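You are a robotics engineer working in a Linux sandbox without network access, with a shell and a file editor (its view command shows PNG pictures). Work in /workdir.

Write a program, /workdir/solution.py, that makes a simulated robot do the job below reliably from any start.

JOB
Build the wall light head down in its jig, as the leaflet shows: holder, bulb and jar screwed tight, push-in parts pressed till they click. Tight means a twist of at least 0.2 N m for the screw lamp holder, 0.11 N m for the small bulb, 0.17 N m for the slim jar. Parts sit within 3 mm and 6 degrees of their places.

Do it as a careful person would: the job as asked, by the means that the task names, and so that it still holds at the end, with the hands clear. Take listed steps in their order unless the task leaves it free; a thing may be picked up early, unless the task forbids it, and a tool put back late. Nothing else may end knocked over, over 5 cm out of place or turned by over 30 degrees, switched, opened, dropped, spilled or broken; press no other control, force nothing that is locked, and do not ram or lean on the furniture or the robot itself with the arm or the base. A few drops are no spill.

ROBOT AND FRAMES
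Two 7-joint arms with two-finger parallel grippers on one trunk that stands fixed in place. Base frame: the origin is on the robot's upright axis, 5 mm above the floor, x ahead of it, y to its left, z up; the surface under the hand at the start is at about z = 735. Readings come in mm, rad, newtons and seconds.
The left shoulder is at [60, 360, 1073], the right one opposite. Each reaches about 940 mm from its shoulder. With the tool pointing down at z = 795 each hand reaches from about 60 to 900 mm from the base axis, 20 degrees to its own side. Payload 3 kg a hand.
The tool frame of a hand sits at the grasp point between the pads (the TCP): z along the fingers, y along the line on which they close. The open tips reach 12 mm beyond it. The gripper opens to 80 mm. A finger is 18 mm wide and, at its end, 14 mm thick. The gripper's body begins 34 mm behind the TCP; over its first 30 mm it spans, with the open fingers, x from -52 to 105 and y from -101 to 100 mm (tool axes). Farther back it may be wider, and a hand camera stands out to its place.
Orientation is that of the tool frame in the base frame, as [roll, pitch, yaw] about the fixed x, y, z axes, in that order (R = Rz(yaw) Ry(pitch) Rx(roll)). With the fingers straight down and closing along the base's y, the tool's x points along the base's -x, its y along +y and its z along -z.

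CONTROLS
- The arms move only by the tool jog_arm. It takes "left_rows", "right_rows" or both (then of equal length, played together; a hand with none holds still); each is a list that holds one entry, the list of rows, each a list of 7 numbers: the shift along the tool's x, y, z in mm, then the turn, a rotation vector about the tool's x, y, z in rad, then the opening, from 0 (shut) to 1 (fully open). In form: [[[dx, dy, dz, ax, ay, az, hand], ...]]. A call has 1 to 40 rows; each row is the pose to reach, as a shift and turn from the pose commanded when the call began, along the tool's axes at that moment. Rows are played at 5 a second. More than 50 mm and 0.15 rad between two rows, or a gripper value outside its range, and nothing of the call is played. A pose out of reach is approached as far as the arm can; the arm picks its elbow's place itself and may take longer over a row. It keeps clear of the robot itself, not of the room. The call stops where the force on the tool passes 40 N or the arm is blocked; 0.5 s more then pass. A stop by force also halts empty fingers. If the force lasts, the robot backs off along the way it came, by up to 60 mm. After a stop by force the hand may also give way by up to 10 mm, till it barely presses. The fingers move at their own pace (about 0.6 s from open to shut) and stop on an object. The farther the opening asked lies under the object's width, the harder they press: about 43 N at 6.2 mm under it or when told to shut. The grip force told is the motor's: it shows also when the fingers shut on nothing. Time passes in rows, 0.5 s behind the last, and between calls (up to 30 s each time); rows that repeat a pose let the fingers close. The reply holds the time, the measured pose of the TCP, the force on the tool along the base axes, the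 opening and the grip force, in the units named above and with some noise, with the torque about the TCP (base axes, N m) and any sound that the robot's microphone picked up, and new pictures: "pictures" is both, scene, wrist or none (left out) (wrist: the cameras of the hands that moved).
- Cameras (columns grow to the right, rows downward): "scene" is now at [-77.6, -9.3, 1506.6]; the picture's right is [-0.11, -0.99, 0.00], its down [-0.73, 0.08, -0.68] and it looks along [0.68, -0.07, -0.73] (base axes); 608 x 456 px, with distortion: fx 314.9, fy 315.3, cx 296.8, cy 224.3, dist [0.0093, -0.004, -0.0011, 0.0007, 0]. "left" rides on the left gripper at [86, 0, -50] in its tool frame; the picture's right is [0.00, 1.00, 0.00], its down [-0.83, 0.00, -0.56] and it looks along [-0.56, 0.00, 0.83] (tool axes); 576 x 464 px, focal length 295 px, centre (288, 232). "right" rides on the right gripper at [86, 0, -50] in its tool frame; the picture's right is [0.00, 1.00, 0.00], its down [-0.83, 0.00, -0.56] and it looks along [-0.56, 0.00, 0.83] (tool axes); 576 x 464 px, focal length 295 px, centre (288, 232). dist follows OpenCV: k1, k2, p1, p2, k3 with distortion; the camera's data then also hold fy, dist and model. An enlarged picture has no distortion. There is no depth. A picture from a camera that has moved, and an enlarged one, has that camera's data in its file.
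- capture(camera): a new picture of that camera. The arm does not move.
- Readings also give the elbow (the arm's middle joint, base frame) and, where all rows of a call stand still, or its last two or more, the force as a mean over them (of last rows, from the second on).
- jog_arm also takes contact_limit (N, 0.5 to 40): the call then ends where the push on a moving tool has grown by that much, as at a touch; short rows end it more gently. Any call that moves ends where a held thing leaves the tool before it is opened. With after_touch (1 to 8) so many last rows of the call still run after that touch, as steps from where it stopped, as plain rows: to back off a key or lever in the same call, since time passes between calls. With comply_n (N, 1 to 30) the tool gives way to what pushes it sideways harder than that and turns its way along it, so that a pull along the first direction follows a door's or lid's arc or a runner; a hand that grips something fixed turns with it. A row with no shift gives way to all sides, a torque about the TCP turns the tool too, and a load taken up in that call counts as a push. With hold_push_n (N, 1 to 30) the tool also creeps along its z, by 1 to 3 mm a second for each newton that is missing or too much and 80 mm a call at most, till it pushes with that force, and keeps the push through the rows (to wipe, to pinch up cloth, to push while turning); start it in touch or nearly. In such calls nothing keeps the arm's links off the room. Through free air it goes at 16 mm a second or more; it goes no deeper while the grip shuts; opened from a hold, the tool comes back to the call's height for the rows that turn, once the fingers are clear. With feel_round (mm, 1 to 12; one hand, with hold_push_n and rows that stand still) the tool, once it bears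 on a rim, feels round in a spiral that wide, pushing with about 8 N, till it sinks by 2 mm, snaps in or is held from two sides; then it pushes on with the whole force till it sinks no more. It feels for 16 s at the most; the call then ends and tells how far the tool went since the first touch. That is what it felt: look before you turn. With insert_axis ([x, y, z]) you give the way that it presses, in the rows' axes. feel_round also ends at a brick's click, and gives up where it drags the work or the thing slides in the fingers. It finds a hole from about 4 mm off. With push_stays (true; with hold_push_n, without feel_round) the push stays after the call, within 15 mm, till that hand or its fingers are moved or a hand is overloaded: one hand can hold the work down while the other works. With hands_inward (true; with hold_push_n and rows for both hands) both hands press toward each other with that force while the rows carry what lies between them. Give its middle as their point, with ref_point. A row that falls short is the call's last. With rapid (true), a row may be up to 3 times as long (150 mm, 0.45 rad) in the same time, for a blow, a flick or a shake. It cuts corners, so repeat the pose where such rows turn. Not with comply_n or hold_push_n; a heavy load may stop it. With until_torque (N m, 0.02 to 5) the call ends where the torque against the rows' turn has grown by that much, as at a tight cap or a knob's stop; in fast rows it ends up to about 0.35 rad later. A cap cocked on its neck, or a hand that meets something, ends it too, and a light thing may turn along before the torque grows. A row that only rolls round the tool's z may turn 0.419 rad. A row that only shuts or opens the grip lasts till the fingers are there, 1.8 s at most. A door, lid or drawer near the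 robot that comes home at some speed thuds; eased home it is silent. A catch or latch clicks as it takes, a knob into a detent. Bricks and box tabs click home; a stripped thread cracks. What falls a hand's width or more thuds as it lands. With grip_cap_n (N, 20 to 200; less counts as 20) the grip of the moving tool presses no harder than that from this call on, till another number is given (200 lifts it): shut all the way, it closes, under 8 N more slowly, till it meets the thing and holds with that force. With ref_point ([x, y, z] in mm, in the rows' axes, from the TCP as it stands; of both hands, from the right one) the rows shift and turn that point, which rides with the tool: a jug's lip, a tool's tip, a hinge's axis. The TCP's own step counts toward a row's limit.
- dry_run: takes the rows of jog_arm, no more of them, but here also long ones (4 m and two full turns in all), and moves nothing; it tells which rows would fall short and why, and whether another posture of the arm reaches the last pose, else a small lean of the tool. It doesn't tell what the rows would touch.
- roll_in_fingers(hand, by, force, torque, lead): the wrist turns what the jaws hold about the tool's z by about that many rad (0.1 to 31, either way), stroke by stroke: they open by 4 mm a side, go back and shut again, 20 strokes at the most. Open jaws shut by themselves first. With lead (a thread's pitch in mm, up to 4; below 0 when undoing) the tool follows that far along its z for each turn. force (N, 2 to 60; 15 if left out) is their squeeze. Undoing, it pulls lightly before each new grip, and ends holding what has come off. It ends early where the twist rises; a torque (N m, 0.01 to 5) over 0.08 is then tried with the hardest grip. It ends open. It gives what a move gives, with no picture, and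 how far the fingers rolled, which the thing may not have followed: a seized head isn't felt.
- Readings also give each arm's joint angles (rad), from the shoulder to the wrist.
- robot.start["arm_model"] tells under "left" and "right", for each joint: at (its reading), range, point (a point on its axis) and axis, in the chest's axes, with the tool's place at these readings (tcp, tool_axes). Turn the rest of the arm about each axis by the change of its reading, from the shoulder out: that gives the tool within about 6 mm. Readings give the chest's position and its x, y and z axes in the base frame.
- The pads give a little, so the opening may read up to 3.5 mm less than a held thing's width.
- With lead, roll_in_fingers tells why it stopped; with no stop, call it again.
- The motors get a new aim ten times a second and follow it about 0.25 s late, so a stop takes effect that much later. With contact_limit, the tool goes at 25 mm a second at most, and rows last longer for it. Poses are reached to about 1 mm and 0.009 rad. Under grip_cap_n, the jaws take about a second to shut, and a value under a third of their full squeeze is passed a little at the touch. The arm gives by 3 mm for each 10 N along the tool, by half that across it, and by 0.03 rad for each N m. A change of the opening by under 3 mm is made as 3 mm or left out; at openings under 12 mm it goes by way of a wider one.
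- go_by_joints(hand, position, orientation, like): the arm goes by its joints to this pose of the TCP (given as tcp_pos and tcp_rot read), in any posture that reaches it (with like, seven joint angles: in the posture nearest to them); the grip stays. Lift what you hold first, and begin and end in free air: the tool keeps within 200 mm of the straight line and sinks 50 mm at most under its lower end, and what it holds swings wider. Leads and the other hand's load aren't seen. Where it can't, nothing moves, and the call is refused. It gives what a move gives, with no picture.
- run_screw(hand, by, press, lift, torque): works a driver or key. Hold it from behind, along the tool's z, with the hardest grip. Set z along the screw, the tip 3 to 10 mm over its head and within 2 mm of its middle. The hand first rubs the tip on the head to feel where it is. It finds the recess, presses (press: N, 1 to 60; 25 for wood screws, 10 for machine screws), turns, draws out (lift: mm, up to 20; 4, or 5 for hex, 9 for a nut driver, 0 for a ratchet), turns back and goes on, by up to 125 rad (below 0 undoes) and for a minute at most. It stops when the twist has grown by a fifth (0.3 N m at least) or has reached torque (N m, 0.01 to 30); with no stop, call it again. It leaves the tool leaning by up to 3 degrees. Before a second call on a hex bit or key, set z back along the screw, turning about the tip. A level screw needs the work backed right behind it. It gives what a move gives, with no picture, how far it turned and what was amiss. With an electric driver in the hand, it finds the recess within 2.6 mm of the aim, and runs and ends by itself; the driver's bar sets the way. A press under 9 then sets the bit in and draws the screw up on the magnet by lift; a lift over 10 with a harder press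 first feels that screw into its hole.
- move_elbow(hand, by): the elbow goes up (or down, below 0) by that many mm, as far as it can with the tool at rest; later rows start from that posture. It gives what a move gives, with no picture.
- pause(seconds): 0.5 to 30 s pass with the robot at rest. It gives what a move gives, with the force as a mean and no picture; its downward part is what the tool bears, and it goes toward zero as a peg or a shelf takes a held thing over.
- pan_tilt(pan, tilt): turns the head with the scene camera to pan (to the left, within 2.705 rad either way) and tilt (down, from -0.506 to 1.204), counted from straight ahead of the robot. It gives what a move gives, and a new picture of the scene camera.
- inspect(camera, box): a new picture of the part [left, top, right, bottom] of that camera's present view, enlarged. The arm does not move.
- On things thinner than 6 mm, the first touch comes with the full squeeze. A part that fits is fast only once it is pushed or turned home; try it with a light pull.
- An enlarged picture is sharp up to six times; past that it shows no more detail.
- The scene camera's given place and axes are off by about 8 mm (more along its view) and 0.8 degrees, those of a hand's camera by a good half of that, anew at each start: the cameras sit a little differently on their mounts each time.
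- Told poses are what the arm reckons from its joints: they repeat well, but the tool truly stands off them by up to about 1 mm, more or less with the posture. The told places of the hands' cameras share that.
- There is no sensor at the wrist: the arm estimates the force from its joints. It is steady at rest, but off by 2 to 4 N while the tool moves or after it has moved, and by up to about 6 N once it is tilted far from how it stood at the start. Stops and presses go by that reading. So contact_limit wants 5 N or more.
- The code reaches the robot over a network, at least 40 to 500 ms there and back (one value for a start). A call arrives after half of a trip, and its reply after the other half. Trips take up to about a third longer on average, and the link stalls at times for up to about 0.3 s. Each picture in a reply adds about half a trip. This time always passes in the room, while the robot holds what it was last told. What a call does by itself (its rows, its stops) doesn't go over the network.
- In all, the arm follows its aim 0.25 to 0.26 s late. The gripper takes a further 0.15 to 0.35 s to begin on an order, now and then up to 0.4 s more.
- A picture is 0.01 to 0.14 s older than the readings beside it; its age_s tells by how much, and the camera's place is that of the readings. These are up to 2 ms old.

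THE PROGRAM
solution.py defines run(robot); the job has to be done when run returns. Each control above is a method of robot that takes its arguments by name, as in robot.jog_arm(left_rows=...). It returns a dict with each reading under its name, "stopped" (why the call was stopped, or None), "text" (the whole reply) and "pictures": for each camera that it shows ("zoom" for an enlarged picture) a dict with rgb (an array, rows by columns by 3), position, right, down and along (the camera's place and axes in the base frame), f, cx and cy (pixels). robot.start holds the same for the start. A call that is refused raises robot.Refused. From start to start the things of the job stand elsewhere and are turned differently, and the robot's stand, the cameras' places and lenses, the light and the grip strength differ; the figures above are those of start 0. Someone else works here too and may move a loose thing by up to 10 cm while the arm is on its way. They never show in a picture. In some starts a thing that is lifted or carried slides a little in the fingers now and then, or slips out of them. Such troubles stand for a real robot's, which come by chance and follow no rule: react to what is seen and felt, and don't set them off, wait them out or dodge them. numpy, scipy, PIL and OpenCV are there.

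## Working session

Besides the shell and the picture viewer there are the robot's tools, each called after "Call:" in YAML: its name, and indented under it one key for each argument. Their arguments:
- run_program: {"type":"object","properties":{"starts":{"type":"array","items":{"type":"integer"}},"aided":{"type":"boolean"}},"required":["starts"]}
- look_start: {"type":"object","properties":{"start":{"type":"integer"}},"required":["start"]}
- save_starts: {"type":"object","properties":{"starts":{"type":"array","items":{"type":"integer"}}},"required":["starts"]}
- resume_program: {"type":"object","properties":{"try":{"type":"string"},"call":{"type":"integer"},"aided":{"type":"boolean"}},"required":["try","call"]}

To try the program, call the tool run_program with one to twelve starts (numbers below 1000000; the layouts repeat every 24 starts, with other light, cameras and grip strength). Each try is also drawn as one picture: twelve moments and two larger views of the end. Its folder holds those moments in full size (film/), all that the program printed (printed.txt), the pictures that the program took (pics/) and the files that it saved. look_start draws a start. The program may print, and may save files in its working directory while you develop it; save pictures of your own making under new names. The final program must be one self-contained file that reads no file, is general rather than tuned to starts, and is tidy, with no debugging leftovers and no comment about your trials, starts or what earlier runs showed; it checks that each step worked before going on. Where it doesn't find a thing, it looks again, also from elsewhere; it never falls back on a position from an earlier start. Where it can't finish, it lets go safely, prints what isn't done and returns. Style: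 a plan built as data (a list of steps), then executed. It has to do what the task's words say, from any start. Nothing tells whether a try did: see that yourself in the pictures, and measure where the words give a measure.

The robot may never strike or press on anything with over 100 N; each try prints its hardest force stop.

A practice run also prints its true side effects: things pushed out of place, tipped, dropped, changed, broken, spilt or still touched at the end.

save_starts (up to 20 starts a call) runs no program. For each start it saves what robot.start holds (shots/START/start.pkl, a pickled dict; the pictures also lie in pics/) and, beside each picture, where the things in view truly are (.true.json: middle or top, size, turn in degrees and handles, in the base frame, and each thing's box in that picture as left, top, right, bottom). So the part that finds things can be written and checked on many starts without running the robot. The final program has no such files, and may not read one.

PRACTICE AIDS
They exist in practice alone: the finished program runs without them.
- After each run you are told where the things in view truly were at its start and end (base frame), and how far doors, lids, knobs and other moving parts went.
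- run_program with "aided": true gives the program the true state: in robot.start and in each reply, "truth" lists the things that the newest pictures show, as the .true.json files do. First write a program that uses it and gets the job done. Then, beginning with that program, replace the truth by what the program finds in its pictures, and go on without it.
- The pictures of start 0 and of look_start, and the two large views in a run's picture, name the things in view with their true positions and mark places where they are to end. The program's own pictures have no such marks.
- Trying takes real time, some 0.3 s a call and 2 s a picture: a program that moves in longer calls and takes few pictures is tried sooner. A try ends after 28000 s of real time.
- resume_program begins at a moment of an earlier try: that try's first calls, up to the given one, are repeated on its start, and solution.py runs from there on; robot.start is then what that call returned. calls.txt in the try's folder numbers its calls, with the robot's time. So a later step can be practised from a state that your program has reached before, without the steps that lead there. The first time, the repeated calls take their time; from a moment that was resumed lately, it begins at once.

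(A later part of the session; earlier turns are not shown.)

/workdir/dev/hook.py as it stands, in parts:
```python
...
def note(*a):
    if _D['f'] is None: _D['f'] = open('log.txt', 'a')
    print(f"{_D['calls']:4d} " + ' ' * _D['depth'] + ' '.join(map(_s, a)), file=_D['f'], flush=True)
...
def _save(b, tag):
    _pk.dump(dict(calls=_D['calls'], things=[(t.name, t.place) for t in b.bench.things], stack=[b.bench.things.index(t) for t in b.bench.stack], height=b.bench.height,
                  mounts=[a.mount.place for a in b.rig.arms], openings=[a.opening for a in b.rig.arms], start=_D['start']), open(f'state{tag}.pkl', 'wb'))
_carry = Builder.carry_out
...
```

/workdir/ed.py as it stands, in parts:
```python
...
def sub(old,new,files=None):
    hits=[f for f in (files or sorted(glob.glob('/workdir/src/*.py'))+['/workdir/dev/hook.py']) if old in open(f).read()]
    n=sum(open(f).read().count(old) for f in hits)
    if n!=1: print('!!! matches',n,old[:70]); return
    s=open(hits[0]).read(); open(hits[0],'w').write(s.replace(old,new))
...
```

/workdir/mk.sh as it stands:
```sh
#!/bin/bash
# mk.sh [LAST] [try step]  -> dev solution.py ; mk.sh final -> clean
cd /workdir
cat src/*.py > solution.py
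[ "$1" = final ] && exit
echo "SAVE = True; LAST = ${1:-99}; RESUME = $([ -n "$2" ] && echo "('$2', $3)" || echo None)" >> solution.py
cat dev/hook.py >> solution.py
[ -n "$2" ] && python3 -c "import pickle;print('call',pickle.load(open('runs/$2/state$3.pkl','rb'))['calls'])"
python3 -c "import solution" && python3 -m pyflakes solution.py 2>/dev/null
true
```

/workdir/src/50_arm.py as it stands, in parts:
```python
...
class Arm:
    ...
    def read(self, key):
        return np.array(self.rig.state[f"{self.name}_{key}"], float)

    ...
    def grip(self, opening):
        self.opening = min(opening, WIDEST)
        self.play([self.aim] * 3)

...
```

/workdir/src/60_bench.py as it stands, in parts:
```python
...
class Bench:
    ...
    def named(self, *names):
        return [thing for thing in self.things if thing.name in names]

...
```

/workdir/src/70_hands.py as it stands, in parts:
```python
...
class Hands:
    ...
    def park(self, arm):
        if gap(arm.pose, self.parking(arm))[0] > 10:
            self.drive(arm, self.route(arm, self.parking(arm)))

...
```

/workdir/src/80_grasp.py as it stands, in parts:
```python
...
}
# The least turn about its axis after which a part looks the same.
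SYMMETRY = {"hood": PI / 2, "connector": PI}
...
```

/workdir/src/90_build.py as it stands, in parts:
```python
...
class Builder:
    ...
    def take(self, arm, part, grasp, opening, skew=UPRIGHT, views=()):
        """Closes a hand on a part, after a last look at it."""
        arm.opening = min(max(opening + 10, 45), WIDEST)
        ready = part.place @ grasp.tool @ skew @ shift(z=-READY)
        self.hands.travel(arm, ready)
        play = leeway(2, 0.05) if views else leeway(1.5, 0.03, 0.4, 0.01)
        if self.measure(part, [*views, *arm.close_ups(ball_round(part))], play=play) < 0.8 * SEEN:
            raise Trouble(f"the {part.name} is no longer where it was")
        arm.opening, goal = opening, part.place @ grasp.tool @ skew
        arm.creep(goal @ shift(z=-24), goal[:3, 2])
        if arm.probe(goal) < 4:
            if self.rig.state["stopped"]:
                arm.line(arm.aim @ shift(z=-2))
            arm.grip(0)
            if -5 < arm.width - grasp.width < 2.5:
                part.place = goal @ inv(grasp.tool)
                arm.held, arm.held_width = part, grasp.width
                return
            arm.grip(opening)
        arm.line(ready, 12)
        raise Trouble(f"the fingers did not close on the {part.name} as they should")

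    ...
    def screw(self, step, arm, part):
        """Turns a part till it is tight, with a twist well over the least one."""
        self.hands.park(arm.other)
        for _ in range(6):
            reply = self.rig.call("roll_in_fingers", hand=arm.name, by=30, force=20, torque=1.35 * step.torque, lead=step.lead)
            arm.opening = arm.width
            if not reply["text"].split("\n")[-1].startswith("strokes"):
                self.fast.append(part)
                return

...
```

```bash
cd /workdir && cat src/30_fit.py src/60_bench.py src/40_kin.py; cat ed.py; ls runs | tail -30; tail -3 solution.py; grep -n "^SAVE" solution.py
```

```text
# ---------------------------------------------------------------- fitting models to pictures

PALENESS = np.array([-0.72, 0, 1])  # of red, green and blue; nil for wood, in light and in shade


class Offset:
    """A small correction of a camera's pose."""

    def __init__(self):
        self.place = np.eye(4)


class View:
    """One picture, with the camera's pose and the hands where they stood when it was taken."""

    def __init__(self, picture, mount, slack, hands):
        self.rgb = np.ascontiguousarray(picture["rgb"], dtype=np.uint8)
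        axes = np.array([picture["right"], picture["down"], picture["along"]]).T
        self.told = pose(picture["position"], Rotation.from_matrix(axes).as_matrix())
        self.f, self.centre = picture["f"], np.array([picture["cx"], picture["cy"]]) - 0.5
        self.size = np.array(self.rgb.shape[1::-1])
        self.mount, self.slack, self.hands = mount, slack, hands
        self.blurred = {}

    @property
    def camera(self):
        return self.told @ self.mount.place @ self.slack.place

    def pixels(self, local):
        return self.f * local[..., :2] / np.maximum(local[..., 2:], 1) + self.centre

    def project(self, points):
        return self.pixels(apply(inv(self.camera), points))

    def inside(self, pixels, margin=3):
        return ((pixels > margin) & (pixels < self.size - 1 - margin)).all(axis=-1)

    def remoteness(self, point):
        """The distance of a point from the camera, and more if it is hidden or not well in the picture."""
        aside = np.abs(2 * self.project(point) / self.size - 1).max()
        return norm(point - self.camera[:3, 3]) + 200 * min(aside, 2) ** 8 + 300 * (not self.sees(point[None], [])[0])

    def on_level(self, pixels, height):
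        """Where the rays through pixels meet a level plane."""
        flat = (np.asarray(pixels, float) - self.centre) / self.f
        camera = self.camera
        rays = flat @ camera[:3, :2].T + camera[:3, 2]
        return camera[:3, 3] + rays * (height - camera[2, 3]) / np.minimum(rays[..., 2:], -0.05)

    def smooth(self, scale):
        if scale not in self.blurred:
            self.blurred[scale] = cv2.GaussianBlur(self.rgb, (0, 0), 0.7 * scale)
        return self.blurred[scale]

    def sees(self, points, things):
        """Which points no thing and no hand hides."""
        return in_sight(self.camera[:3, 3], points, [*things, *self.hands])

    def contour(self, thing, others, most):
        """Visible outline points of a thing in its own frame, their normals in the picture, and which are faint."""
        local = inv(self.camera) @ thing.place
        points, tangents, outward = thing.shape.outline(inv(local)[:3, 3])
        pixels = self.pixels(apply(local, points))
        run = self.pixels(apply(local, points + tangents)) - pixels
        long = np.linalg.norm(run, axis=1) * apply(local, points)[:, 2] / self.f > 0.25
        keep = np.flatnonzero(self.inside(pixels) & long)
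        keep = keep[sample(len(keep), 2 * most)]
        shown, faint = thing.shape.showing(inv(local)[:3, 3], points[keep], outward[keep])
        shown[shown] = self.sees(apply(thing.place, points + 0.15 * outward)[keep[shown]], others)
        return points[keep[shown]], unit(run[keep[shown], ::-1] * (1, -1)), faint[shown]

    def edges(self, pixels, normals, reach, glass):
        """For each outline pixel, how far along its normal the picture's edge lies, and how clear it is."""
        scale = 4 if reach >= 20 else 2 if reach >= 9 or glass else 1
        channels = np.column_stack([np.eye(3), PALENESS * (4 if glass else 1.5)]).astype(np.float32)
        steps = np.arange(-int(reach / scale) - 4, int(reach / scale) + 5) * scale
        line = pixels[:, None] + steps[:, None] * normals[:, None]
        aside = 2 * scale * (normals[:, ::-1] * (1, -1))[:, None]
        left, middle, right = (cv2.remap(self.smooth(scale), (line + k * aside).astype(np.float32), None,
                                         cv2.INTER_LINEAR, borderMode=cv2.BORDER_REPLICATE) @ channels
                               for k in (-1, 0, 1))
        profile = (left + middle + right) / 3
        slope = np.linalg.norm(profile[:, 2:] - profile[:, :-2], axis=2)
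        askew = np.linalg.norm(right - left, axis=2)[:, 2:-2] / 2
        before, here, after = slope[:, :-2], slope[:, 1:-1], slope[:, 2:]
        contrast = np.maximum(here - askew - np.percentile(slope, 20, axis=1, keepdims=True), 0)
        contrast /= 40 + profile[:, 2:-2, :3].mean(axis=2)
        clear = contrast ** 2 / (contrast ** 2 + 0.05 ** 2) * (here >= before) * (here > after)
        merit = clear * contrast ** 0.3 * np.exp(-(steps[2:-2] / reach) ** 2)
        best = np.arange(len(pixels)), merit.argmax(axis=1)
        bend = np.minimum(before[best] + after[best] - 2 * here[best], -1e-3)
        return steps[2:-2][best[1]] + scale * np.clip((before[best] - after[best]) / (2 * bend), -1, 1), clear[best]


Match = namedtuple("Match", "view thing points normals faint found clear grain")


def match(view, thing, others, reach, most=120):
    """Pairs the outline of a thing with the edges of a picture up to reach mm away."""
    points, normals, faint = view.contour(thing, [other for other in others if other is not thing], most)
    if len(points) < 6:
        return None
    local = apply(inv(view.camera) @ thing.place, points)
    grain = np.median(local[:, 2]) / view.f
    pixels = view.pixels(local)
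    offsets, clear = view.edges(pixels, normals, float(np.clip(reach / grain, 2.5, 60)), thing.shape.colour == GLASS)
    return Match(view, thing, points, normals, faint, (pixels * normals).sum(axis=1) + offsets, clear, grain)


def misses(pair):
    local = apply(inv(pair.view.camera) @ pair.thing.place, pair.points)
    return (pair.view.pixels(local) * pair.normals).sum(axis=1) - pair.found, local


def share_found(pairs):
    hits, lacks = 0.0, 8.0
    for pair in pairs:
        found = pair.clear / (1 + (misses(pair)[0] / max(1.0, 0.3 / pair.grain)) ** 4)
        hits, lacks = hits + found.sum(), lacks + (1 - found) @ np.where(pair.faint, 0.3, 1)
    return hits / (hits + lacks)


def leeway(place, angle, height=None, lean=None):
    """How far a pose may be off: along x and y, about z, along z, and about x and y."""
    height, lean = place if height is None else height, angle if lean is None else lean
    return np.array([place, place, height, lean, lean, angle], float)


SLACK = leeway(0.25, 0.0008)


def members(item):
    return item if isinstance(item, tuple) else (item,)


def sensitivities(pair, local, items):
    """How the misses of a match change with a shift and a turn of each item."""
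    push = np.column_stack([pair.normals, -(pair.normals * local[:, :2]).sum(axis=1) / local[:, 2]])
    push *= pair.view.f / local[:, 2:]
    jacobian = np.zeros((len(push), len(items), 6))
    for k, item in enumerate(items):
        if item in (pair.view.mount, pair.view.slack):
            jacobian[:, k] = -np.hstack([push, np.cross(local, push)])
        elif pair.thing in members(item):
            way = push @ pair.view.camera[:3, :3].T
            jacobian[:, k] = np.hstack([way, np.cross(apply(pair.thing.place, pair.points) - members(item)[0].middle, way)])
    return jacobian.reshape(len(push), -1)


def fit(views, things, free, others=(), reaches=(4, 2, 1, 0.5), most=120):
    """Moves things and cameras till the outlines lie on the pictures' edges.

    free maps each camera offset, thing, or tuple of things that move as one, to its leeway.
    Returns the share of each thing's outline that was found.
    """
    stiff = np.concatenate([np.zeros(0), *free.values()]) ** -2.0
    moved = np.zeros(len(stiff))
    others = list(dict.fromkeys([*things, *others]))
    for reach in reaches:
        pairs = [match(view, thing, others, reach, most) for view in views for thing in things]
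        pairs = [pair for pair in pairs if pair]
        for width in (0.6, 0.35, 0.2) if free else ():
            normal, pull = np.diag(stiff), stiff * moved
            for pair in pairs:
                miss, local = misses(pair)
                jacobian = sensitivities(pair, local, free)
                sigma = max(0.6, width * reach / pair.grain)
                weight = pair.clear / (1 + (miss / sigma) ** 2 / 2) ** 2 / (1.5 + 0.5 * sigma) ** 2
                normal += jacobian.T @ (jacobian * weight[:, None])
                pull += jacobian.T @ (weight * miss)
            steps = -np.linalg.solve(normal, pull)
            moved += steps
            for item, step in zip(free, steps.reshape(-1, 6)):
                if isinstance(item, Offset):
                    item.place = item.place @ pose(step[:3], turn(step[3:]))
                    continue
                change = pose(step[:3]) @ turn_about(members(item)[0].middle, step[3:])
                for thing in members(item):
                    thing.place = change @ thing.place
    return [share_found([pair for pair in pairs if pair.thing is thing]) for thing in things]


# ---------------------------------------------------------------- what is where

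FIXTURES = {"jig": leeway(10, 0.15, 5, 0.001), "leaflet": leeway(15, 0.15, 4, 0.03),
            "left board": leeway(15, 0.15, 0.05, 0.0003), "right board": leeway(15, 0.15, 0.05, 0.0003)}
LOOSE = leeway(4, 0.15)
PAIRS = ("disc", "connector")
CRADLED = {"left board": "hood", "right board": "plate"}
TABLE = Shape(Block(WOOD, (250, 1100), (-900, 900), (-60, 0)), step=400)


class Bench:
    """The table and the things on it, as far as the cameras have shown them."""

    def __init__(self):
        self.things, self.stack, self.clues = [], [], []
        self.height = 735.0

    def named(self, *names):
        return [thing for thing in self.things if thing.name in names]

    @property
    def jig(self):
        return self.things[0]

    @property
    def boards(self):
        return self.named("left board", "right board")

    def besides(self, *things):
        """The table and all that is on it, but for the given things."""
        return [Thing("table", TABLE, shift(z=self.height))] + [thing for thing in self.things if thing not in things]

    def grounds(self, shape, middle, reach, cell):
        """Frames of the surfaces in each cell: the table, a board, or the slope from a board's edge down."""
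        frames = []
        for x, y in itertools.product(*(at + spread(-far, far, cell) for at, far in zip(middle, reach))):
            beyond, outward = np.inf, X
            for board in self.boards:
                point, box = apply(inv(board.place), (x, y, self.height))[:2], board.shape.boxes[0, :2]
                over = np.concatenate([box[:, 0] - point, point - box[:, 1]])
                if over.max() < beyond:
                    beyond, outward = over.max(), board.place[:3, :3] @ [-X, -Y, X, Y][over.argmax()]
            if beyond > -cell / 2:
                frames.append(shift(x, y, self.height))
            if beyond < cell / 2 or 0 < len(self.things) and len(self.boards) < 2:
                frames.append(shift(x, y, self.height + BOARD))
            if abs(beyond - shape.radius / 3) < (cell + shape.radius) / 2:
                frames.append(shift(x, y, self.height + 6) @ turn(min(0.4, 7 / shape.radius) * np.cross(Z, outward)))
        return np.array(frames)

    def find(self, name, clues, middle, reach, least=0.15):
        """Adds the likeliest such thing within reach (along x and y) of middle, if it is likely enough."""
        shape = SHAPES[name]
        cell = np.clip(1.3 * shape.radius, 40, 150)
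        for clue in clues:
            clue.leave_out([thing for thing in self.things if thing not in self.boards], self.height)
            if shape.colour == GLASS:
                clue.mark_glass(self.boards, self.height)
        if name in CRADLED:
            guesses = [shift(*part.place[:2, 3], self.height + BOARD) @ turn((quarter * PI / 2 + yaw) * Z)
                       for part in self.named(CRADLED[name]) for quarter in range(4) for yaw in spread(-0.25, 0.25, 0.1)]
        else:
            guesses = candidates(clues, shape, ATTITUDES[name], self.grounds(shape, middle, reach, cell), cell, self.things)
        merit, place = likeliest(clues, shape, guesses, self.things, FIXTURES.get(name, LOOSE))
        if merit > least:
            self.things.append(Thing(name, LEAFLET_STAND if name == "leaflet" else shape, place))
        return merit > least

    def calibrate(self, things, reaches):
        """Finds how the cameras truly sit on the hands, from things seen in many postures."""
        views = [clue.view for clue in self.clues]
        free = {thing: FIXTURES.get(thing.name, LOOSE) for thing in things}
        free.update({view.mount: leeway(8, 0.02) for view in views})
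        if max(reaches) < 4:
            free.update({view.slack: SLACK for view in views})
        fit(views, things, free, self.things, reaches)
        self.height = self.jig.place[2, 3]

    def lacks(self, name):
        return len(self.named(name)) < 1 + (name in PAIRS)

    def take_stock(self, names):
        """Looks in the overviews for such things, all round the jig."""
        middle = self.jig.middle
        for name in names:
            area = (middle + 300 * X, (150, 220)) if name == "leaflet" else (middle - 30 * X, (320, 580))
            while self.lacks(name) and self.find(name, self.clues, *area):
                pass

    def map_out(self):
        """Calibrates the cameras on the jig and the large parts, then finds all the rest."""
        self.stack = [self.jig]
        self.calibrate([self.jig], (16, 12, 9, 7, 5, 4, 3, 2))
        self.calibrate([self.jig], (2, 1.5, 1))
        self.take_stock(["leaflet", "hood", "left board", "pipe", "plate", "right board", "disc"])
        self.calibrate(self.named("jig", "hood", "pipe", "disc"), (3, 2, 1.5, 1))
        self.take_stock(ATTITUDES)


# ---------------------------------------------------------------- the arm's joints

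class Chain:
    """Forward and inverse kinematics of one arm, for many postures at once."""

    def __init__(self, model, chest):
        self.home = np.array(model["at"])
        self.low, self.high = np.array(model["range"]).T
        self.points = apply(chest, model["point"])
        self.axes = unit(model["axis"]) @ chest[:3, :3].T
        tool_axes = Rotation.from_matrix(np.array(model["tool_axes"]).T).as_matrix()
        self.tool = chest @ pose(model["tcp"], tool_axes)
        self.skew = np.array([np.cross(np.eye(3), axis) for axis in self.axes])
        self.easy = (self.low + self.high) / 2
        self.easy[[1, 3, 5]] = 0.2, 1.9, 1.1

    def forward(self, joints):
        """Tool poses, joint points and joint axes for rows of joint angles."""
        change = np.atleast_2d(joints) - self.home
        count = len(change)
        sin, cos = np.sin(change)[..., None, None], np.cos(change)[..., None, None]
        turns = np.eye(3) + sin * self.skew + (1 - cos) * (self.skew @ self.skew)
        links = np.diff(np.vstack([self.points, self.tool[:3, 3]]), axis=0)
        frame, place = np.eye(3)[None], np.tile(self.points[0], (count, 1))
        points, axes = np.empty((2, count, 7, 3))
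        for k in range(7):
            points[:, k], axes[:, k] = place, frame @ self.axes[k]
            frame = frame @ turns[:, k]
            place = place + frame @ links[k]
        tools = np.tile(np.eye(4), (count, 1, 1))
        tools[:, :3, :3], tools[:, :3, 3] = frame @ self.tool[:3, :3], place
        return tools, points, axes

    def track(self, goals, joints, rounds=24):
        """Joint angles that reach the goals from the given ones, and what each posture costs."""
        goals = np.asarray(goals).reshape(-1, 4, 4)
        joints = np.array(np.broadcast_to(joints, (len(goals), 7)))
        for k in range(rounds + 1):
            tools, points, axes = self.forward(joints)
            miss = np.hstack([(goals[:, :3, 3] - tools[:, :3, 3]) / 400,
                              rotvec(goals[:, :3, :3] @ tools[:, :3, :3].swapaxes(1, 2))])
            if k == rounds:
                break
            lever = np.cross(axes, tools[:, None, :3, 3] - points) / 400
            jacobian = np.concatenate([lever, axes], axis=2).swapaxes(1, 2)
            wish = np.maximum(self.low + 0.45 - joints, 0) - np.maximum(joints - self.high + 0.45, 0)
            wish[:, 2] -= 0.25 * joints[:, 2]
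            wish *= 0.8 * (k < rounds - 3)
            rest = miss[..., None] - jacobian @ wish[..., None]
            gram = jacobian @ jacobian.swapaxes(1, 2) + 0.002 * np.eye(6)
            step = wish + (jacobian.swapaxes(1, 2) @ np.linalg.solve(gram, rest))[..., 0]
            step /= np.maximum(np.abs(step).max(axis=1, keepdims=True) / 0.5, 1)
            joints = np.clip(joints + step, self.low, self.high)
        room = np.minimum(joints - self.low, self.high - joints)
        cost = (12 * (np.maximum(0.45 - room, 0) ** 2).sum(axis=1)
                + (joints - self.easy) ** 2 @ [0.03, 0.05, 0.5, 0.05, 0.08, 0.05, 0.02]
                + 8 * np.maximum(0.85 - joints[:, 3], 0) ** 2
                + 8 * np.maximum(0.35 - joints[:, 5], 0) ** 2)
        return joints, np.where(np.linalg.norm(miss, axis=1) < 0.003, cost, np.inf)

    def solve(self, goals):
        """The easiest elbow-up posture for each goal, and its cost (infinite if out of reach)."""
        goals = np.asarray(goals).reshape(-1, 4, 4)
        reach = goals[:, :3, 3] - 200 * goals[:, :3, 2] - self.points[0]
        seeds = np.tile(self.easy, (2, len(goals), 1))
        seeds[..., 0] = np.arctan2(reach[:, 1], reach[:, 0]) * np.sign(self.axes[0, 2])
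        seeds[..., 6] += [[-1.4], [1.4]]
        joints, cost = self.track(np.concatenate([goals, goals]), seeds.reshape(-1, 7))
        best = cost.reshape(2, -1).argmin(axis=0) * len(goals) + np.arange(len(goals))
        return joints[best], cost[best]
import glob
def sub(old,new,files=None):
    hits=[f for f in (files or sorted(glob.glob('/workdir/src/*.py'))+['/workdir/dev/hook.py']) if old in open(f).read()]
    n=sum(open(f).read().count(old) for f in hits)
    if n!=1: print('!!! matches',n,old[:70]); return
    s=open(hits[0]).read(); open(hits[0],'w').write(s.replace(old,new))
def method(name,new,file=None):
    """replace def name (method or function) by new text"""
    import re
    hits=[(f,m) for f in sorted(glob.glob(f'/workdir/src/{file or ""}*.py')) for m in re.finditer(r'^( *)def '+name+r'\(',open(f).read(),re.M)]
    if len(hits)!=1: print('!!! defs',len(hits),name); return
    f,m=hits[0]; s=open(f).read(); lines=s[m.start():].split('\n'); k=1
    while k<len(lines) and (not lines[k].strip() or len(lines[k])-len(lines[k].lstrip())>len(m.group(1))): k+=1
    while not lines[k-1].strip(): k-=1
    rest='\n'.join(lines[k:])
    open(f,'w').write(s[:m.start()]+(new.strip('\n')+'\n'+rest if new else rest.lstrip('\n')))
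002_start1
004_start0
005_start0
006_start0
007_start0
007_start1
007_start2
007_start3
008_start0
009_start1
009_start15
009_start23
010_start0
010_start1
010_start10
010_start11
010_start2
010_start3
010_start4
010_start5
010_start6
010_start7
010_start8
010_start9
011_start14
011_start15
012_start14
012_start15
    try: _run(robot)
    except Exception as e: note('CRASH'); print(_tb.format_exc(), file=_D['f'], flush=True); print('CRASH', repr(e)[:100])
    print('step', _D['step'], 't', round(_D['t']), 'cpu', round(_tm.process_time()))
1849:SAVE = True; LAST = 99; RESUME = None
```

View /workdir/start0/pics/000_scene.png

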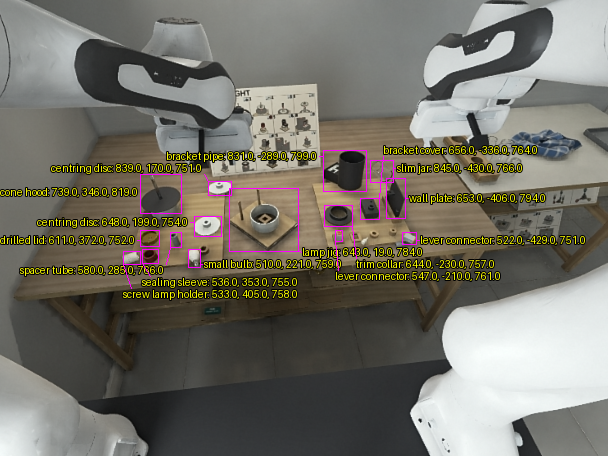

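Call:
run_program:
  starts: [14,15,12,13]
  aided: true

```text
start 14: the program ran to its end; ended at 913 s after 411 calls; force stops 0; side effects: none; picture: runs/013_start14/film.png
truly, at the start (base frame, mm): lamp jig middle [554.0, -101.0, 783.0], turned -42.0 degrees; cone hood middle [692.0, 265.0, 818.0], turned -94.0 degrees; centring disc middle [784.0, 79.0, 749.0], turned -70.0 degrees; centring disc middle [658.0, 122.0, 753.0], turned 155.0 degrees; spacer tube middle [572.0, 226.0, 765.0], turned -94.0 degrees; drilled lid middle [567.0, 302.0, 751.0], turned -94.0 degrees; sealing sleeve middle [520.0, 221.0, 754.0], turned 91.0 degrees; bracket pipe middle [795.0, -394.0, 789.0], turned -95.0 degrees; wall plate middle [557.0, -479.0, 793.0], turned -91.0 degrees; screw lamp holder middle [492.0, 302.0, 762.0], turned -94.0 degrees; small bulb middle [461.0, 114.0, 759.0], turned 94.0 degrees; slim jar middle [687.0, -474.0, 791.0], turned -91.0 degrees; trim collar middle [556.0, -303.0, 756.0], turned -91.0 degrees; lever connector middle [428.0, -376.0, 750.0], turned -177.0 degrees; lever connector middle [493.0, -526.0, 745.0], turned -90.0 degrees; bracket cover middle [524.0, -412.0, 763.0], turned 103.0 degrees
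truly, at the end (base frame, mm): lamp jig middle [554.0, -101.0, 783.0], turned -42.0 degrees; cone hood middle [547.0, -94.0, 827.0], turned -133.0 degrees; centring disc middle [547.0, -95.0, 878.0], turned -133.0 degrees; centring disc middle [547.0, -94.0, 814.0], turned 140.0 degrees; spacer tube middle [547.0, -95.0, 846.0], turned -95.0 degrees; drilled lid middle [547.0, -95.0, 896.0], turned -50.0 degrees; sealing sleeve middle [522.0, 221.0, 754.0], turned 101.0 degrees; bracket pipe middle [795.0, -394.0, 789.0], turned -95.0 degrees; wall plate middle [557.0, -479.0, 793.0], turned -91.0 degrees; screw lamp holder middle [547.0, -94.0, 910.0], turned -119.0 degrees; small bulb middle [466.0, 110.0, 759.0], turned 23.0 degrees; slim jar middle [687.0, -474.0, 791.0], turned -91.0 degrees; trim collar middle [556.0, -303.0, 756.0], turned -91.0 degrees; lever connector middle [428.0, -376.0, 750.0], turned -177.0 degrees; lever connector middle [493.0, -526.0, 745.0], turned -90.0 degrees; bracket cover middle [524.0, -412.0, 763.0], turned 103.0 degrees
CRASH Trouble(Trouble('the fingers did not close on the sleeve as they should'))
step 6 t 913 cpu 188

start 15: the program ran to its end; ended at 867 s after 429 calls; force stops 0; side effects: none; picture: runs/013_start15/film.png
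truly, at the start (base frame, mm): lamp jig middle [621.0, -12.0, 787.0], turned 94.0 degrees; cone hood middle [622.0, 355.0, 822.0], turned -89.0 degrees; centring disc middle [689.0, 161.0, 757.0], turned -57.0 degrees; centring disc middle [531.0, 208.0, 757.0], turned -89.0 degrees; spacer tube middle [522.0, 340.0, 769.0], turned 121.0 degrees; drilled lid middle [509.0, 412.0, 754.0], turned 156.0 degrees; sealing sleeve middle [457.0, 300.0, 758.0], turned 159.0 degrees; bracket pipe middle [680.0, -283.0, 802.0], turned 99.0 degrees; wall plate middle [548.0, -433.0, 797.0], turned -85.0 degrees; screw lamp holder middle [419.0, 374.0, 765.0], turned -89.0 degrees; small bulb middle [366.0, 183.0, 753.0], turned -122.0 degrees; slim jar middle [676.0, -413.0, 794.0], turned -85.0 degrees; trim collar middle [494.0, -223.0, 759.0], turned 87.0 degrees; lever connector middle [372.0, -239.0, 748.0], turned 179.0 degrees; lever connector middle [477.0, -384.0, 754.0], turned -15.0 degrees; bracket cover middle [575.0, -371.0, 767.0], turned 111.0 degrees
truly, at the end (base frame, mm): lamp jig middle [621.0, -12.0, 787.0], turned 94.0 degrees; cone hood middle [621.0, -22.0, 831.0], turned -87.0 degrees; centring disc middle [621.0, -22.0, 818.0], turned -73.0 degrees; centring disc middle [621.0, -21.0, 882.0], turned -114.0 degrees; spacer tube middle [621.0, -21.0, 850.0], turned 79.0 degrees; drilled lid middle [621.0, -21.0, 899.0], turned 18.0 degrees; sealing sleeve middle [481.0, 367.0, 758.0], turned 169.0 degrees; bracket pipe middle [680.0, -283.0, 802.0], turned 99.0 degrees; wall plate middle [548.0, -433.0, 797.0], turned -85.0 degrees; screw lamp holder middle [621.0, -22.0, 913.0], turned -120.0 degrees; small bulb middle [366.0, 183.0, 753.0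], turned -122.0 degrees; slim jar middle [676.0, -413.0, 794.0], turned -85.0 degrees; trim collar middle [494.0, -223.0, 759.0], turned 87.0 degrees; lever connector middle [372.0, -239.0, 748.0], turned 179.0 degrees; lever connector middle [477.0, -384.0, 754.0], turned -15.0 degrees; bracket cover middle [575.0, -371.0, 767.0], turned 111.0 degrees
CRASH Trouble(Trouble('the fingers did not close on the sleeve as they should'))
step 6 t 867 cpu 186

start 12: the program ran to its end; ended at 847 s after 399 calls; force stops 0; side effects: none; picture: runs/013_start12/film.png
truly, at the start (base frame, mm): lamp jig middle [706.0, -31.0, 791.0], turned 108.0 degrees; cone hood middle [711.0, 347.0, 826.0], turned -87.0 degrees; centring disc middle [739.0, 204.0, 761.0], turned -87.0 degrees; centring disc middle [627.0, 154.0, 761.0], turned -45.0 degrees; spacer tube middle [605.0, 313.0, 773.0], turned -115.0 degrees; drilled lid middle [485.0, 377.0, 759.0], turned -160.0 degrees; sealing sleeve middle [616.0, 260.0, 762.0], turned 178.0 degrees; bracket pipe middle [822.0, -275.0, 803.0], turned 92.0 degrees; wall plate middle [618.0, -407.0, 801.0], turned -89.0 degrees; screw lamp holder middle [502.0, 221.0, 765.0], turned 47.0 degrees; small bulb middle [519.0, 169.0, 767.0], turned 6.0 degrees; slim jar middle [771.0, -456.0, 774.0], turned -34.0 degrees; trim collar middle [613.0, -210.0, 764.0], turned 105.0 degrees; lever connector middle [473.0, -340.0, 754.0], turned -179.0 degrees; lever connector middle [697.0, -389.0, 758.0], turned -32.0 degrees; bracket cover middle [595.0, -332.0, 771.0], turned -78.0 degrees
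truly, at the end (base frame, mm): lamp jig middle [706.0, -31.0, 791.0], turned 108.0 degrees; cone hood middle [709.0, -41.0, 835.0], turned -163.0 degrees; centring disc middle [708.0, -41.0, 886.0], turned -98.0 degrees; centring disc middle [708.0, -40.0, 822.0], turned -55.0 degrees; spacer tube middle [708.0, -41.0, 854.0], turned -135.0 degrees; drilled lid middle [708.0, -41.0, 904.0], turned -162.0 degrees; sealing sleeve middle [619.0, 262.0, 762.0], turned 171.0 degrees; bracket pipe middle [822.0, -275.0, 803.0], turned 92.0 degrees; wall plate middle [618.0, -407.0, 801.0], turned -89.0 degrees; screw lamp holder middle [709.0, -41.0, 918.0], turned 98.0 degrees; small bulb middle [509.0, 165.0, 767.0], turned -84.0 degrees; slim jar middle [771.0, -456.0, 774.0], turned -34.0 degrees; trim collar middle [613.0, -210.0, 764.0], turned 105.0 degrees; lever connector middle [473.0, -340.0, 754.0], turned -179.0 degrees; lever connector middle [697.0, -389.0, 758.0], turned -32.0 degrees; bracket cover middle [595.0, -332.0, 771.0], turned -78.0 degrees
CRASH Trouble(Trouble('the fingers did not close on the sleeve as they should'))
step 6 t 847 cpu 178

start 13: the program ran to its end; ended at 901 s after 456 calls; force stops 0; side effects: none; picture: runs/013_start13/film.png
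truly, at the start (base frame, mm): lamp jig middle [508.0, 70.0, 796.0], turned 137.0 degrees; cone hood middle [604.0, 396.0, 831.0], turned -88.0 degrees; centring disc middle [692.0, 244.0, 765.0], turned -162.0 degrees; centring disc middle [515.0, 248.0, 766.0], turned -88.0 degrees; spacer tube middle [516.0, 333.0, 778.0], turned -118.0 degrees; drilled lid middle [451.0, 474.0, 761.0], turned -19.0 degrees; sealing sleeve middle [385.0, 319.0, 767.0], turned 114.0 degrees; bracket pipe middle [710.0, -209.0, 811.0], turned -147.0 degrees; wall plate middle [526.0, -357.0, 806.0], turned -88.0 degrees; screw lamp holder middle [384.0, 428.0, 770.0], turned 56.0 degrees; small bulb middle [402.0, 201.0, 772.0], turned -126.0 degrees; slim jar middle [691.0, -374.0, 782.0], turned -134.0 degrees; trim collar middle [501.0, -113.0, 767.0], turned 91.0 degrees; lever connector middle [595.0, -167.0, 763.0], turned -23.0 degrees; lever connector middle [391.0, -333.0, 763.0], turned 172.0 degrees; bracket cover middle [529.0, -287.0, 776.0], turned -88.0 degrees
truly, at the end (base frame, mm): lamp jig middle [508.0, 70.0, 796.0], turned 137.0 degrees; cone hood middle [516.0, 63.0, 840.0], turned -137.0 degrees; centring disc middle [516.0, 63.0, 827.0], turned 178.0 degrees; centring disc middle [516.0, 63.0, 891.0], turned -102.0 degrees; spacer tube middle [516.0, 63.0, 859.0], turned -141.0 degrees; drilled lid middle [516.0, 63.0, 909.0], turned -175.0 degrees; sealing sleeve middle [385.0, 319.0, 767.0], turned 119.0 degrees; bracket pipe middle [710.0, -209.0, 811.0], turned -147.0 degrees; wall plate middle [526.0, -357.0, 806.0], turned -88.0 degrees; screw lamp holder middle [516.0, 63.0, 923.0], turned -138.0 degrees; small bulb middle [403.0, 201.0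, 772.0], turned -126.0 degrees; slim jar middle [691.0, -374.0, 782.0], turned -134.0 degrees; trim collar middle [501.0, -113.0, 767.0], turned 91.0 degrees; lever connector middle [595.0, -167.0, 763.0], turned -23.0 degrees; lever connector middle [391.0, -333.0, 763.0], turned 172.0 degrees; bracket cover middle [529.0, -287.0, 776.0], turned -88.0 degrees
CRASH Trouble(Trouble('the fingers did not close on the sleeve as they should'))
step 6 t 901 cpu 191
```

```bash
cd /workdir; ./lg 013_start15 5 | head -70; grep -h roll_in runs/013_start1*/texts.txt | sed -E 's/ ; left_tcp_pos.*head pan, tilt: \[[^]]*\]//' | cut -c1-600
```

```text
318 ===== step 5 holder t=514 cpu=173
325 m028 holder 3 share 0.91 moved [ 0.9 -0.6 -0.6] 0.3deg truth err [ 0.5 0.4 -0.2] tilt 0.2/0
325 pick -> (1.24 left <419.6 374.4 777.3|0.1 0.1 111.1> (G(w27 t-0 z31) 41.00 <0.0 0.0 0.0|0.0 0.0 0.0> 4.00))
327 m029 holder 1 share 0.88 moved [0.2 0.2 0.3] 0.2deg truth err [0.7 0.5 0.1] tilt 0.4/0
330 grip left 0 -> 26.50 26.80
331 insert holder (0.02 left <621.9 -21.6 925.6|0.0 0.4 93.2> 0.00)
337 m030 holder 4 share 0.84 moved [1.4 0.6 0.9] 0.8deg truth err [0.6 0.8 0.5] tilt 0.6/0
342 m031 holder 4 share 0.85 moved [0.3 0. 0.2] 0.1deg truth err [0.9 0.5 0.5] tilt 0.6/1
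343 crept <0.1 -0.1 14.5|0.4 -0.0 -0.0>
344 # jog_arm left {'contact_limit': 7} STOP row 5 (left hand): the force on the tool changed by as much F [ 0.9 -1.4 0.2] w 26.50
344 probed <0.0 0.1 6.3|0.1 -0.2 0.0>
344 screw holder left holder
346 # roll_in_fingers left {'hand': 'left', 'by': 30, 'force': 20, 'torque': 0.27, 'lead': 1.5} {'fingers rolled': 18.5, 'strokes': 7} F [ 2. -0.6 1.4] w 41.20
347 # roll_in_fingers left {'hand': 'left', 'by': 30, 'force': 20, 'torque': 0.27, 'lead': 1.5} {'fingers rolled': 15.708, 'strokes': 6} F [1.7 1.4 1.1] w 41.00
348 # roll_in_fingers left {'hand': 'left', 'by': 30, 'force': 20, 'torque': 0.27, 'lead': 1.5} STOP t the wrist rose to the torque asked for {'fingers rolled': 3.77, 'strokes': 4} F [ 1.7 -1.3 2.1] w
349 grip left 40.80 -> 40.80 0.00
356 m032 holder 4 share 0.94 moved [-0.7 -0.4 0.4] 0.2deg truth err [0.2 0.6 0.6] tilt 0.2/0
356 verify 0.94 <-0.9 0.3 0.4|-0.3 -0.2 -0.0>
356 ===== step 6 sleeve t=733 cpu=177
363 m033 sleeve 3 share 0.90 moved [ 0.9 -0.9 -0.6] 0.1deg truth err [ 0.4 -0.2 -0.6] tilt 0.3/0
363 pick -> (1.01 left <458.2 299.5 773.1|2.9 7.4 160.1> (G(w36 t8 z27) 50.00 <0.0 0.0 0.0|0.0 0.0 0.0> 4.00))
365 m034 sleeve 1 share 0.01 moved [ 0.1 0.2 -0. ] 0.0deg truth err [-21.5 -65.9 -0.6] tilt 0.3/0
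365 TROUBLE take the sleeve is no longer where it was
371 m035 sleeve 3 share 0.02 moved [ 0.4 -1.7 0.5] 10.0deg truth err [-21.1 -67.7 -0.1] tilt 9.8/0
371 look_round sleeve
392 m036 sleeve 3 share 0.93 moved [ 0.3 0.1 -0.2] 0.4deg truth err [-0.1 0.8 -0.6] tilt 0.5/0
392 pick -> (0.82 left <478.9 366.7 771.9|0.5 0.0 123.8> (G(w36 t-0 z26) 50.00 <0.0 0.0 0.0|0.0 0.0 0.0> 4.00))
394 m037 sleeve 1 share 0.87 moved [ 0.3 -0.1 0.1] 0.5deg truth err [ 0.2 0.6 -0.4] tilt 0.8/0
397 grip left 0 -> 18.50 27.00
398 grip left 50.00 -> 49.50 0.10
399 TROUBLE take the fingers did not close on the sleeve as they should
405 m038 sleeve 3 share 0.93 moved [0.1 0.3 0.2] 0.4deg truth err [ 0.2 0.9 -0.3] tilt 0.4/0
405 pick -> (0.79 left <479.3 366.9 772.2|0.3 0.3 128.8> (G(w36 t-0 z26) 50.00 <0.0 0.0 0.0|0.0 0.0 0.0> 4.00))
407 m039 sleeve 1 share 0.86 moved [ 0.2 -0.3 -0.1] 0.4deg truth err [ 0.4 0.7 -0.4] tilt 0.8/0
413 grip left 0 -> 18.80 26.80
414 grip left 50.00 -> 49.80 0.00
415 TROUBLE take the fingers did not close on the sleeve as they should
421 m040 sleeve 3 share 0.93 moved [0.9 0. 0.1] 1.1deg truth err [ 0.4 -0.3 -0.3] tilt 0.6/0
421 pick -> (0.85 left <480.2 366.7 772.2|0.3 -0.5 109.5> (G(w36 t-0 z26) 50.00 <0.0 0.0 0.0|0.0 0.0 0.0> 4.00))
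423 m041 sleeve 1 share 0.86 moved [-0.2 0.4 -0.1] 0.8deg truth err [ 0.2 0.1 -0.4] tilt 0.8/0
427 grip left 0 -> 19.00 26.50
428 grip left 50.00 -> 50.00 0.00
429 TROUBLE take the fingers did not close on the sleeve as they should
429 TROUBLE carry_out the fingers did not close on the sleeve as they should
429 CRASH
Traceback (most recent call last):
File "solution.py", line 1965, in run
try: _run(robot)
~~~~^^^^^^^
File "solution.py", line 1848, in run
builder.carry_out(step)
~~~~~~~~~~~~~~~~~^^^^^^
File "solution.py", line 1944, in _co
_carry(self, step); _save(self, i + 1)
~~~~~~^^^^^^^^^^^^
File "solution.py", line 1875, in g
try: r = f(self, *a, **k)
~^^^^^^^^^^^^^^^
File "solution.py", line 1836, in carry_out
raise Trouble(troubles[-1] if troubles else f"the {step.part} does not go home")
<run_path>.Trouble: the fingers did not close on the sleeve as they should

330 roll_in_fingers {'hand': 'right', 'by': 30, 'force': 20, 'torque': 0.27, 'lead': 1.5} t: 624.8 ; fingers rolled: 18.326 ; strokes: 7
331 roll_in_fingers {'hand': 'right', 'by': 30, 'force': 20, 'torque': 0.27, 'lead': 1.5} t: 688.2 ; fingers rolled: 15.882 ; strokes: 6
332 roll_in_fingers {'hand': 'right', 'by': 30, 'force': 20, 'torque': 0.27, 'lead': 1.5} t: 724.2 ; fingers rolled: 3.752 ; strokes: 4 ; stopped: the twist at the wrist rose to the torque asked for
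388 roll_in_fingers {'hand': 'right', 'by': 30, 'force': 20, 'torque': 0.27, 'lead': 1.5} t: 672.9 ; fingers rolled: 18.85 ; strokes: 7
389 roll_in_fingers {'hand': 'right', 'by': 30, 'force': 20, 'torque': 0.27, 'lead': 1.5} t: 735.8 ; fingers rolled: 15.708 ; strokes: 6
390 roll_in_fingers {'hand': 'right', 'by': 30, 'force': 20, 'torque': 0.27, 'lead': 1.5} t: 771.0 ; fingers rolled: 3.456 ; strokes: 4 ; stopped: the twist at the wrist rose to the torque asked for
342 roll_in_fingers {'hand': 'left', 'by': 30, 'force': 20, 'torque': 0.27, 'lead': 1.5} t: 678.2 ; fingers rolled: 18.675 ; strokes: 7
343 roll_in_fingers {'hand': 'left', 'by': 30, 'force': 20, 'torque': 0.27, 'lead': 1.5} t: 741.4 ; fingers rolled: 15.708 ; strokes: 6
344 roll_in_fingers {'hand': 'left', 'by': 30, 'force': 20, 'torque': 0.27, 'lead': 1.5} t: 778.6 ; fingers rolled: 3.7 ; strokes: 4 ; stopped: the twist at the wrist rose to the torque asked for
346 roll_in_fingers {'hand': 'left', 'by': 30, 'force': 20, 'torque': 0.27, 'lead': 1.5} t: 625.3 ; fingers rolled: 18.5 ; strokes: 7
347 roll_in_fingers {'hand': 'left', 'by': 30, 'force': 20, 'torque': 0.27, 'lead': 1.5} t: 687.3 ; fingers rolled: 15.708 ; strokes: 6
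348 roll_in_fingers {'hand': 'left', 'by': 30, 'force': 20, 'torque': 0.27, 'lead': 1.5} t: 722.0 ; fingers rolled: 3.77 ; strokes: 4 ; stopped: the twist at the wrist rose to the torque asked for
```

```bash
cd /workdir && cat > /tmp/e.py <<'E'
from ed import *
sub('''            arm.grip(0)
            if -5''','''            arm.grip(grasp.width - SQUEEZES.get(part.name, grasp.width))
            if -5''')
sub('''# The least turn about''','''SQUEEZES = {"sleeve": 2.0}  # how much a soft part is squashed in the grip
# The least turn about''')
sub('''if not reply["text"].split("\\n")[-1].startswith("strokes"):''','''if "torque asked" in (reply["stopped"] or ""):''')
sub('''    _carry(self, step); _save(self, i + 1)''','''    if self.bench.named(step.host)[0] not in self.bench.stack: return
    try: _carry(self, step)
    except Trouble as t:
        if not SKIP: raise
        note('SKIPPED', t); print('SKIPPED', step.part, t)
        for arm in self.rig.arms:
            if arm.held: self.hands.park(arm); self.bench.things.remove(arm.held); arm.held = None; arm.grip(80)
    _save(self, i + 1)''')
E
python3 -c "exec(open('/tmp/e.py').read())"; sed -i 's/SAVE = True;/SAVE = True; SKIP = ${SKIP:-0};/' mk.sh; SKIP=1 ./mk.sh 99 013_start15 6
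```

```text
call 356
```

Call:
resume_program:
  try: "013_start15"
  call: 356
  aided: true

```text
start 15: the program ran to its end; ended at 1434 s after 377 calls; force stops 2, the hardest at 58 N; side effects: none; picture: runs/014_start15/film.png
truly, at the start (base frame, mm): lamp jig middle [621.0, -12.0, 787.0], turned 94.0 degrees; cone hood middle [622.0, 355.0, 822.0], turned -89.0 degrees; centring disc middle [689.0, 161.0, 757.0], turned -57.0 degrees; centring disc middle [531.0, 208.0, 757.0], turned -89.0 degrees; spacer tube middle [522.0, 340.0, 769.0], turned 121.0 degrees; drilled lid middle [509.0, 412.0, 754.0], turned 156.0 degrees; sealing sleeve middle [457.0, 300.0, 758.0], turned 159.0 degrees; bracket pipe middle [680.0, -283.0, 802.0], turned 99.0 degrees; wall plate middle [548.0, -433.0, 797.0], turned -85.0 degrees; screw lamp holder middle [419.0, 374.0, 765.0], turned -89.0 degrees; small bulb middle [366.0, 183.0, 753.0], turned -122.0 degrees; slim jar middle [676.0, -413.0, 794.0], turned -85.0 degrees; trim collar middle [494.0, -223.0, 759.0], turned 87.0 degrees; lever connector middle [372.0, -239.0, 748.0], turned 179.0 degrees; lever connector middle [477.0, -384.0, 754.0], turned -15.0 degrees; bracket cover middle [575.0, -371.0, 767.0], turned 111.0 degrees
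truly, at the end (base frame, mm): lamp jig middle [621.0, -12.0, 787.0], turned 93.0 degrees; cone hood middle [621.0, -22.0, 831.0], turned -86.0 degrees; centring disc middle [622.0, -22.0, 818.0], turned -72.0 degrees; centring disc middle [621.0, -21.0, 882.0], turned -113.0 degrees; spacer tube middle [621.0, -21.0, 850.0], turned 80.0 degrees; drilled lid middle [621.0, -21.0, 899.0], turned 19.0 degrees; sealing sleeve middle [621.0, -22.0, 906.0], turned 121.0 degrees; bracket pipe middle [620.0, 2.0, 863.0], turned 93.0 degrees; wall plate middle [548.0, -433.0, 797.0], turned -85.0 degrees; screw lamp holder middle [621.0, -22.0, 913.0], turned -120.0 degrees; small bulb middle [366.0, 183.0, 753.0], turned -122.0 degrees; slim jar middle [676.0, -413.0, 794.0], turned -85.0 degrees; trim collar middle [494.0, -223.0, 759.0], turned 87.0 degrees; lever connector middle [537.0, -560.0, 755.0], turned 126.0 degrees; bracket cover middle [617.0, 47.0, 861.0], turned 93.0 degrees; cable bush middle [506.0, -217.0, 756.0], turned -162.0 degrees
SKIPPED connector the connector does not show in the hand
SKIPPED connector the left hand fell short: None
SKIPPED grommet the grommet cannot go in as it is held
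CRASH Trouble('the left hand fell short: stopped in row 3 (left hand): the force on the tool passed its li
step 11 t 1434 cpu 80
```

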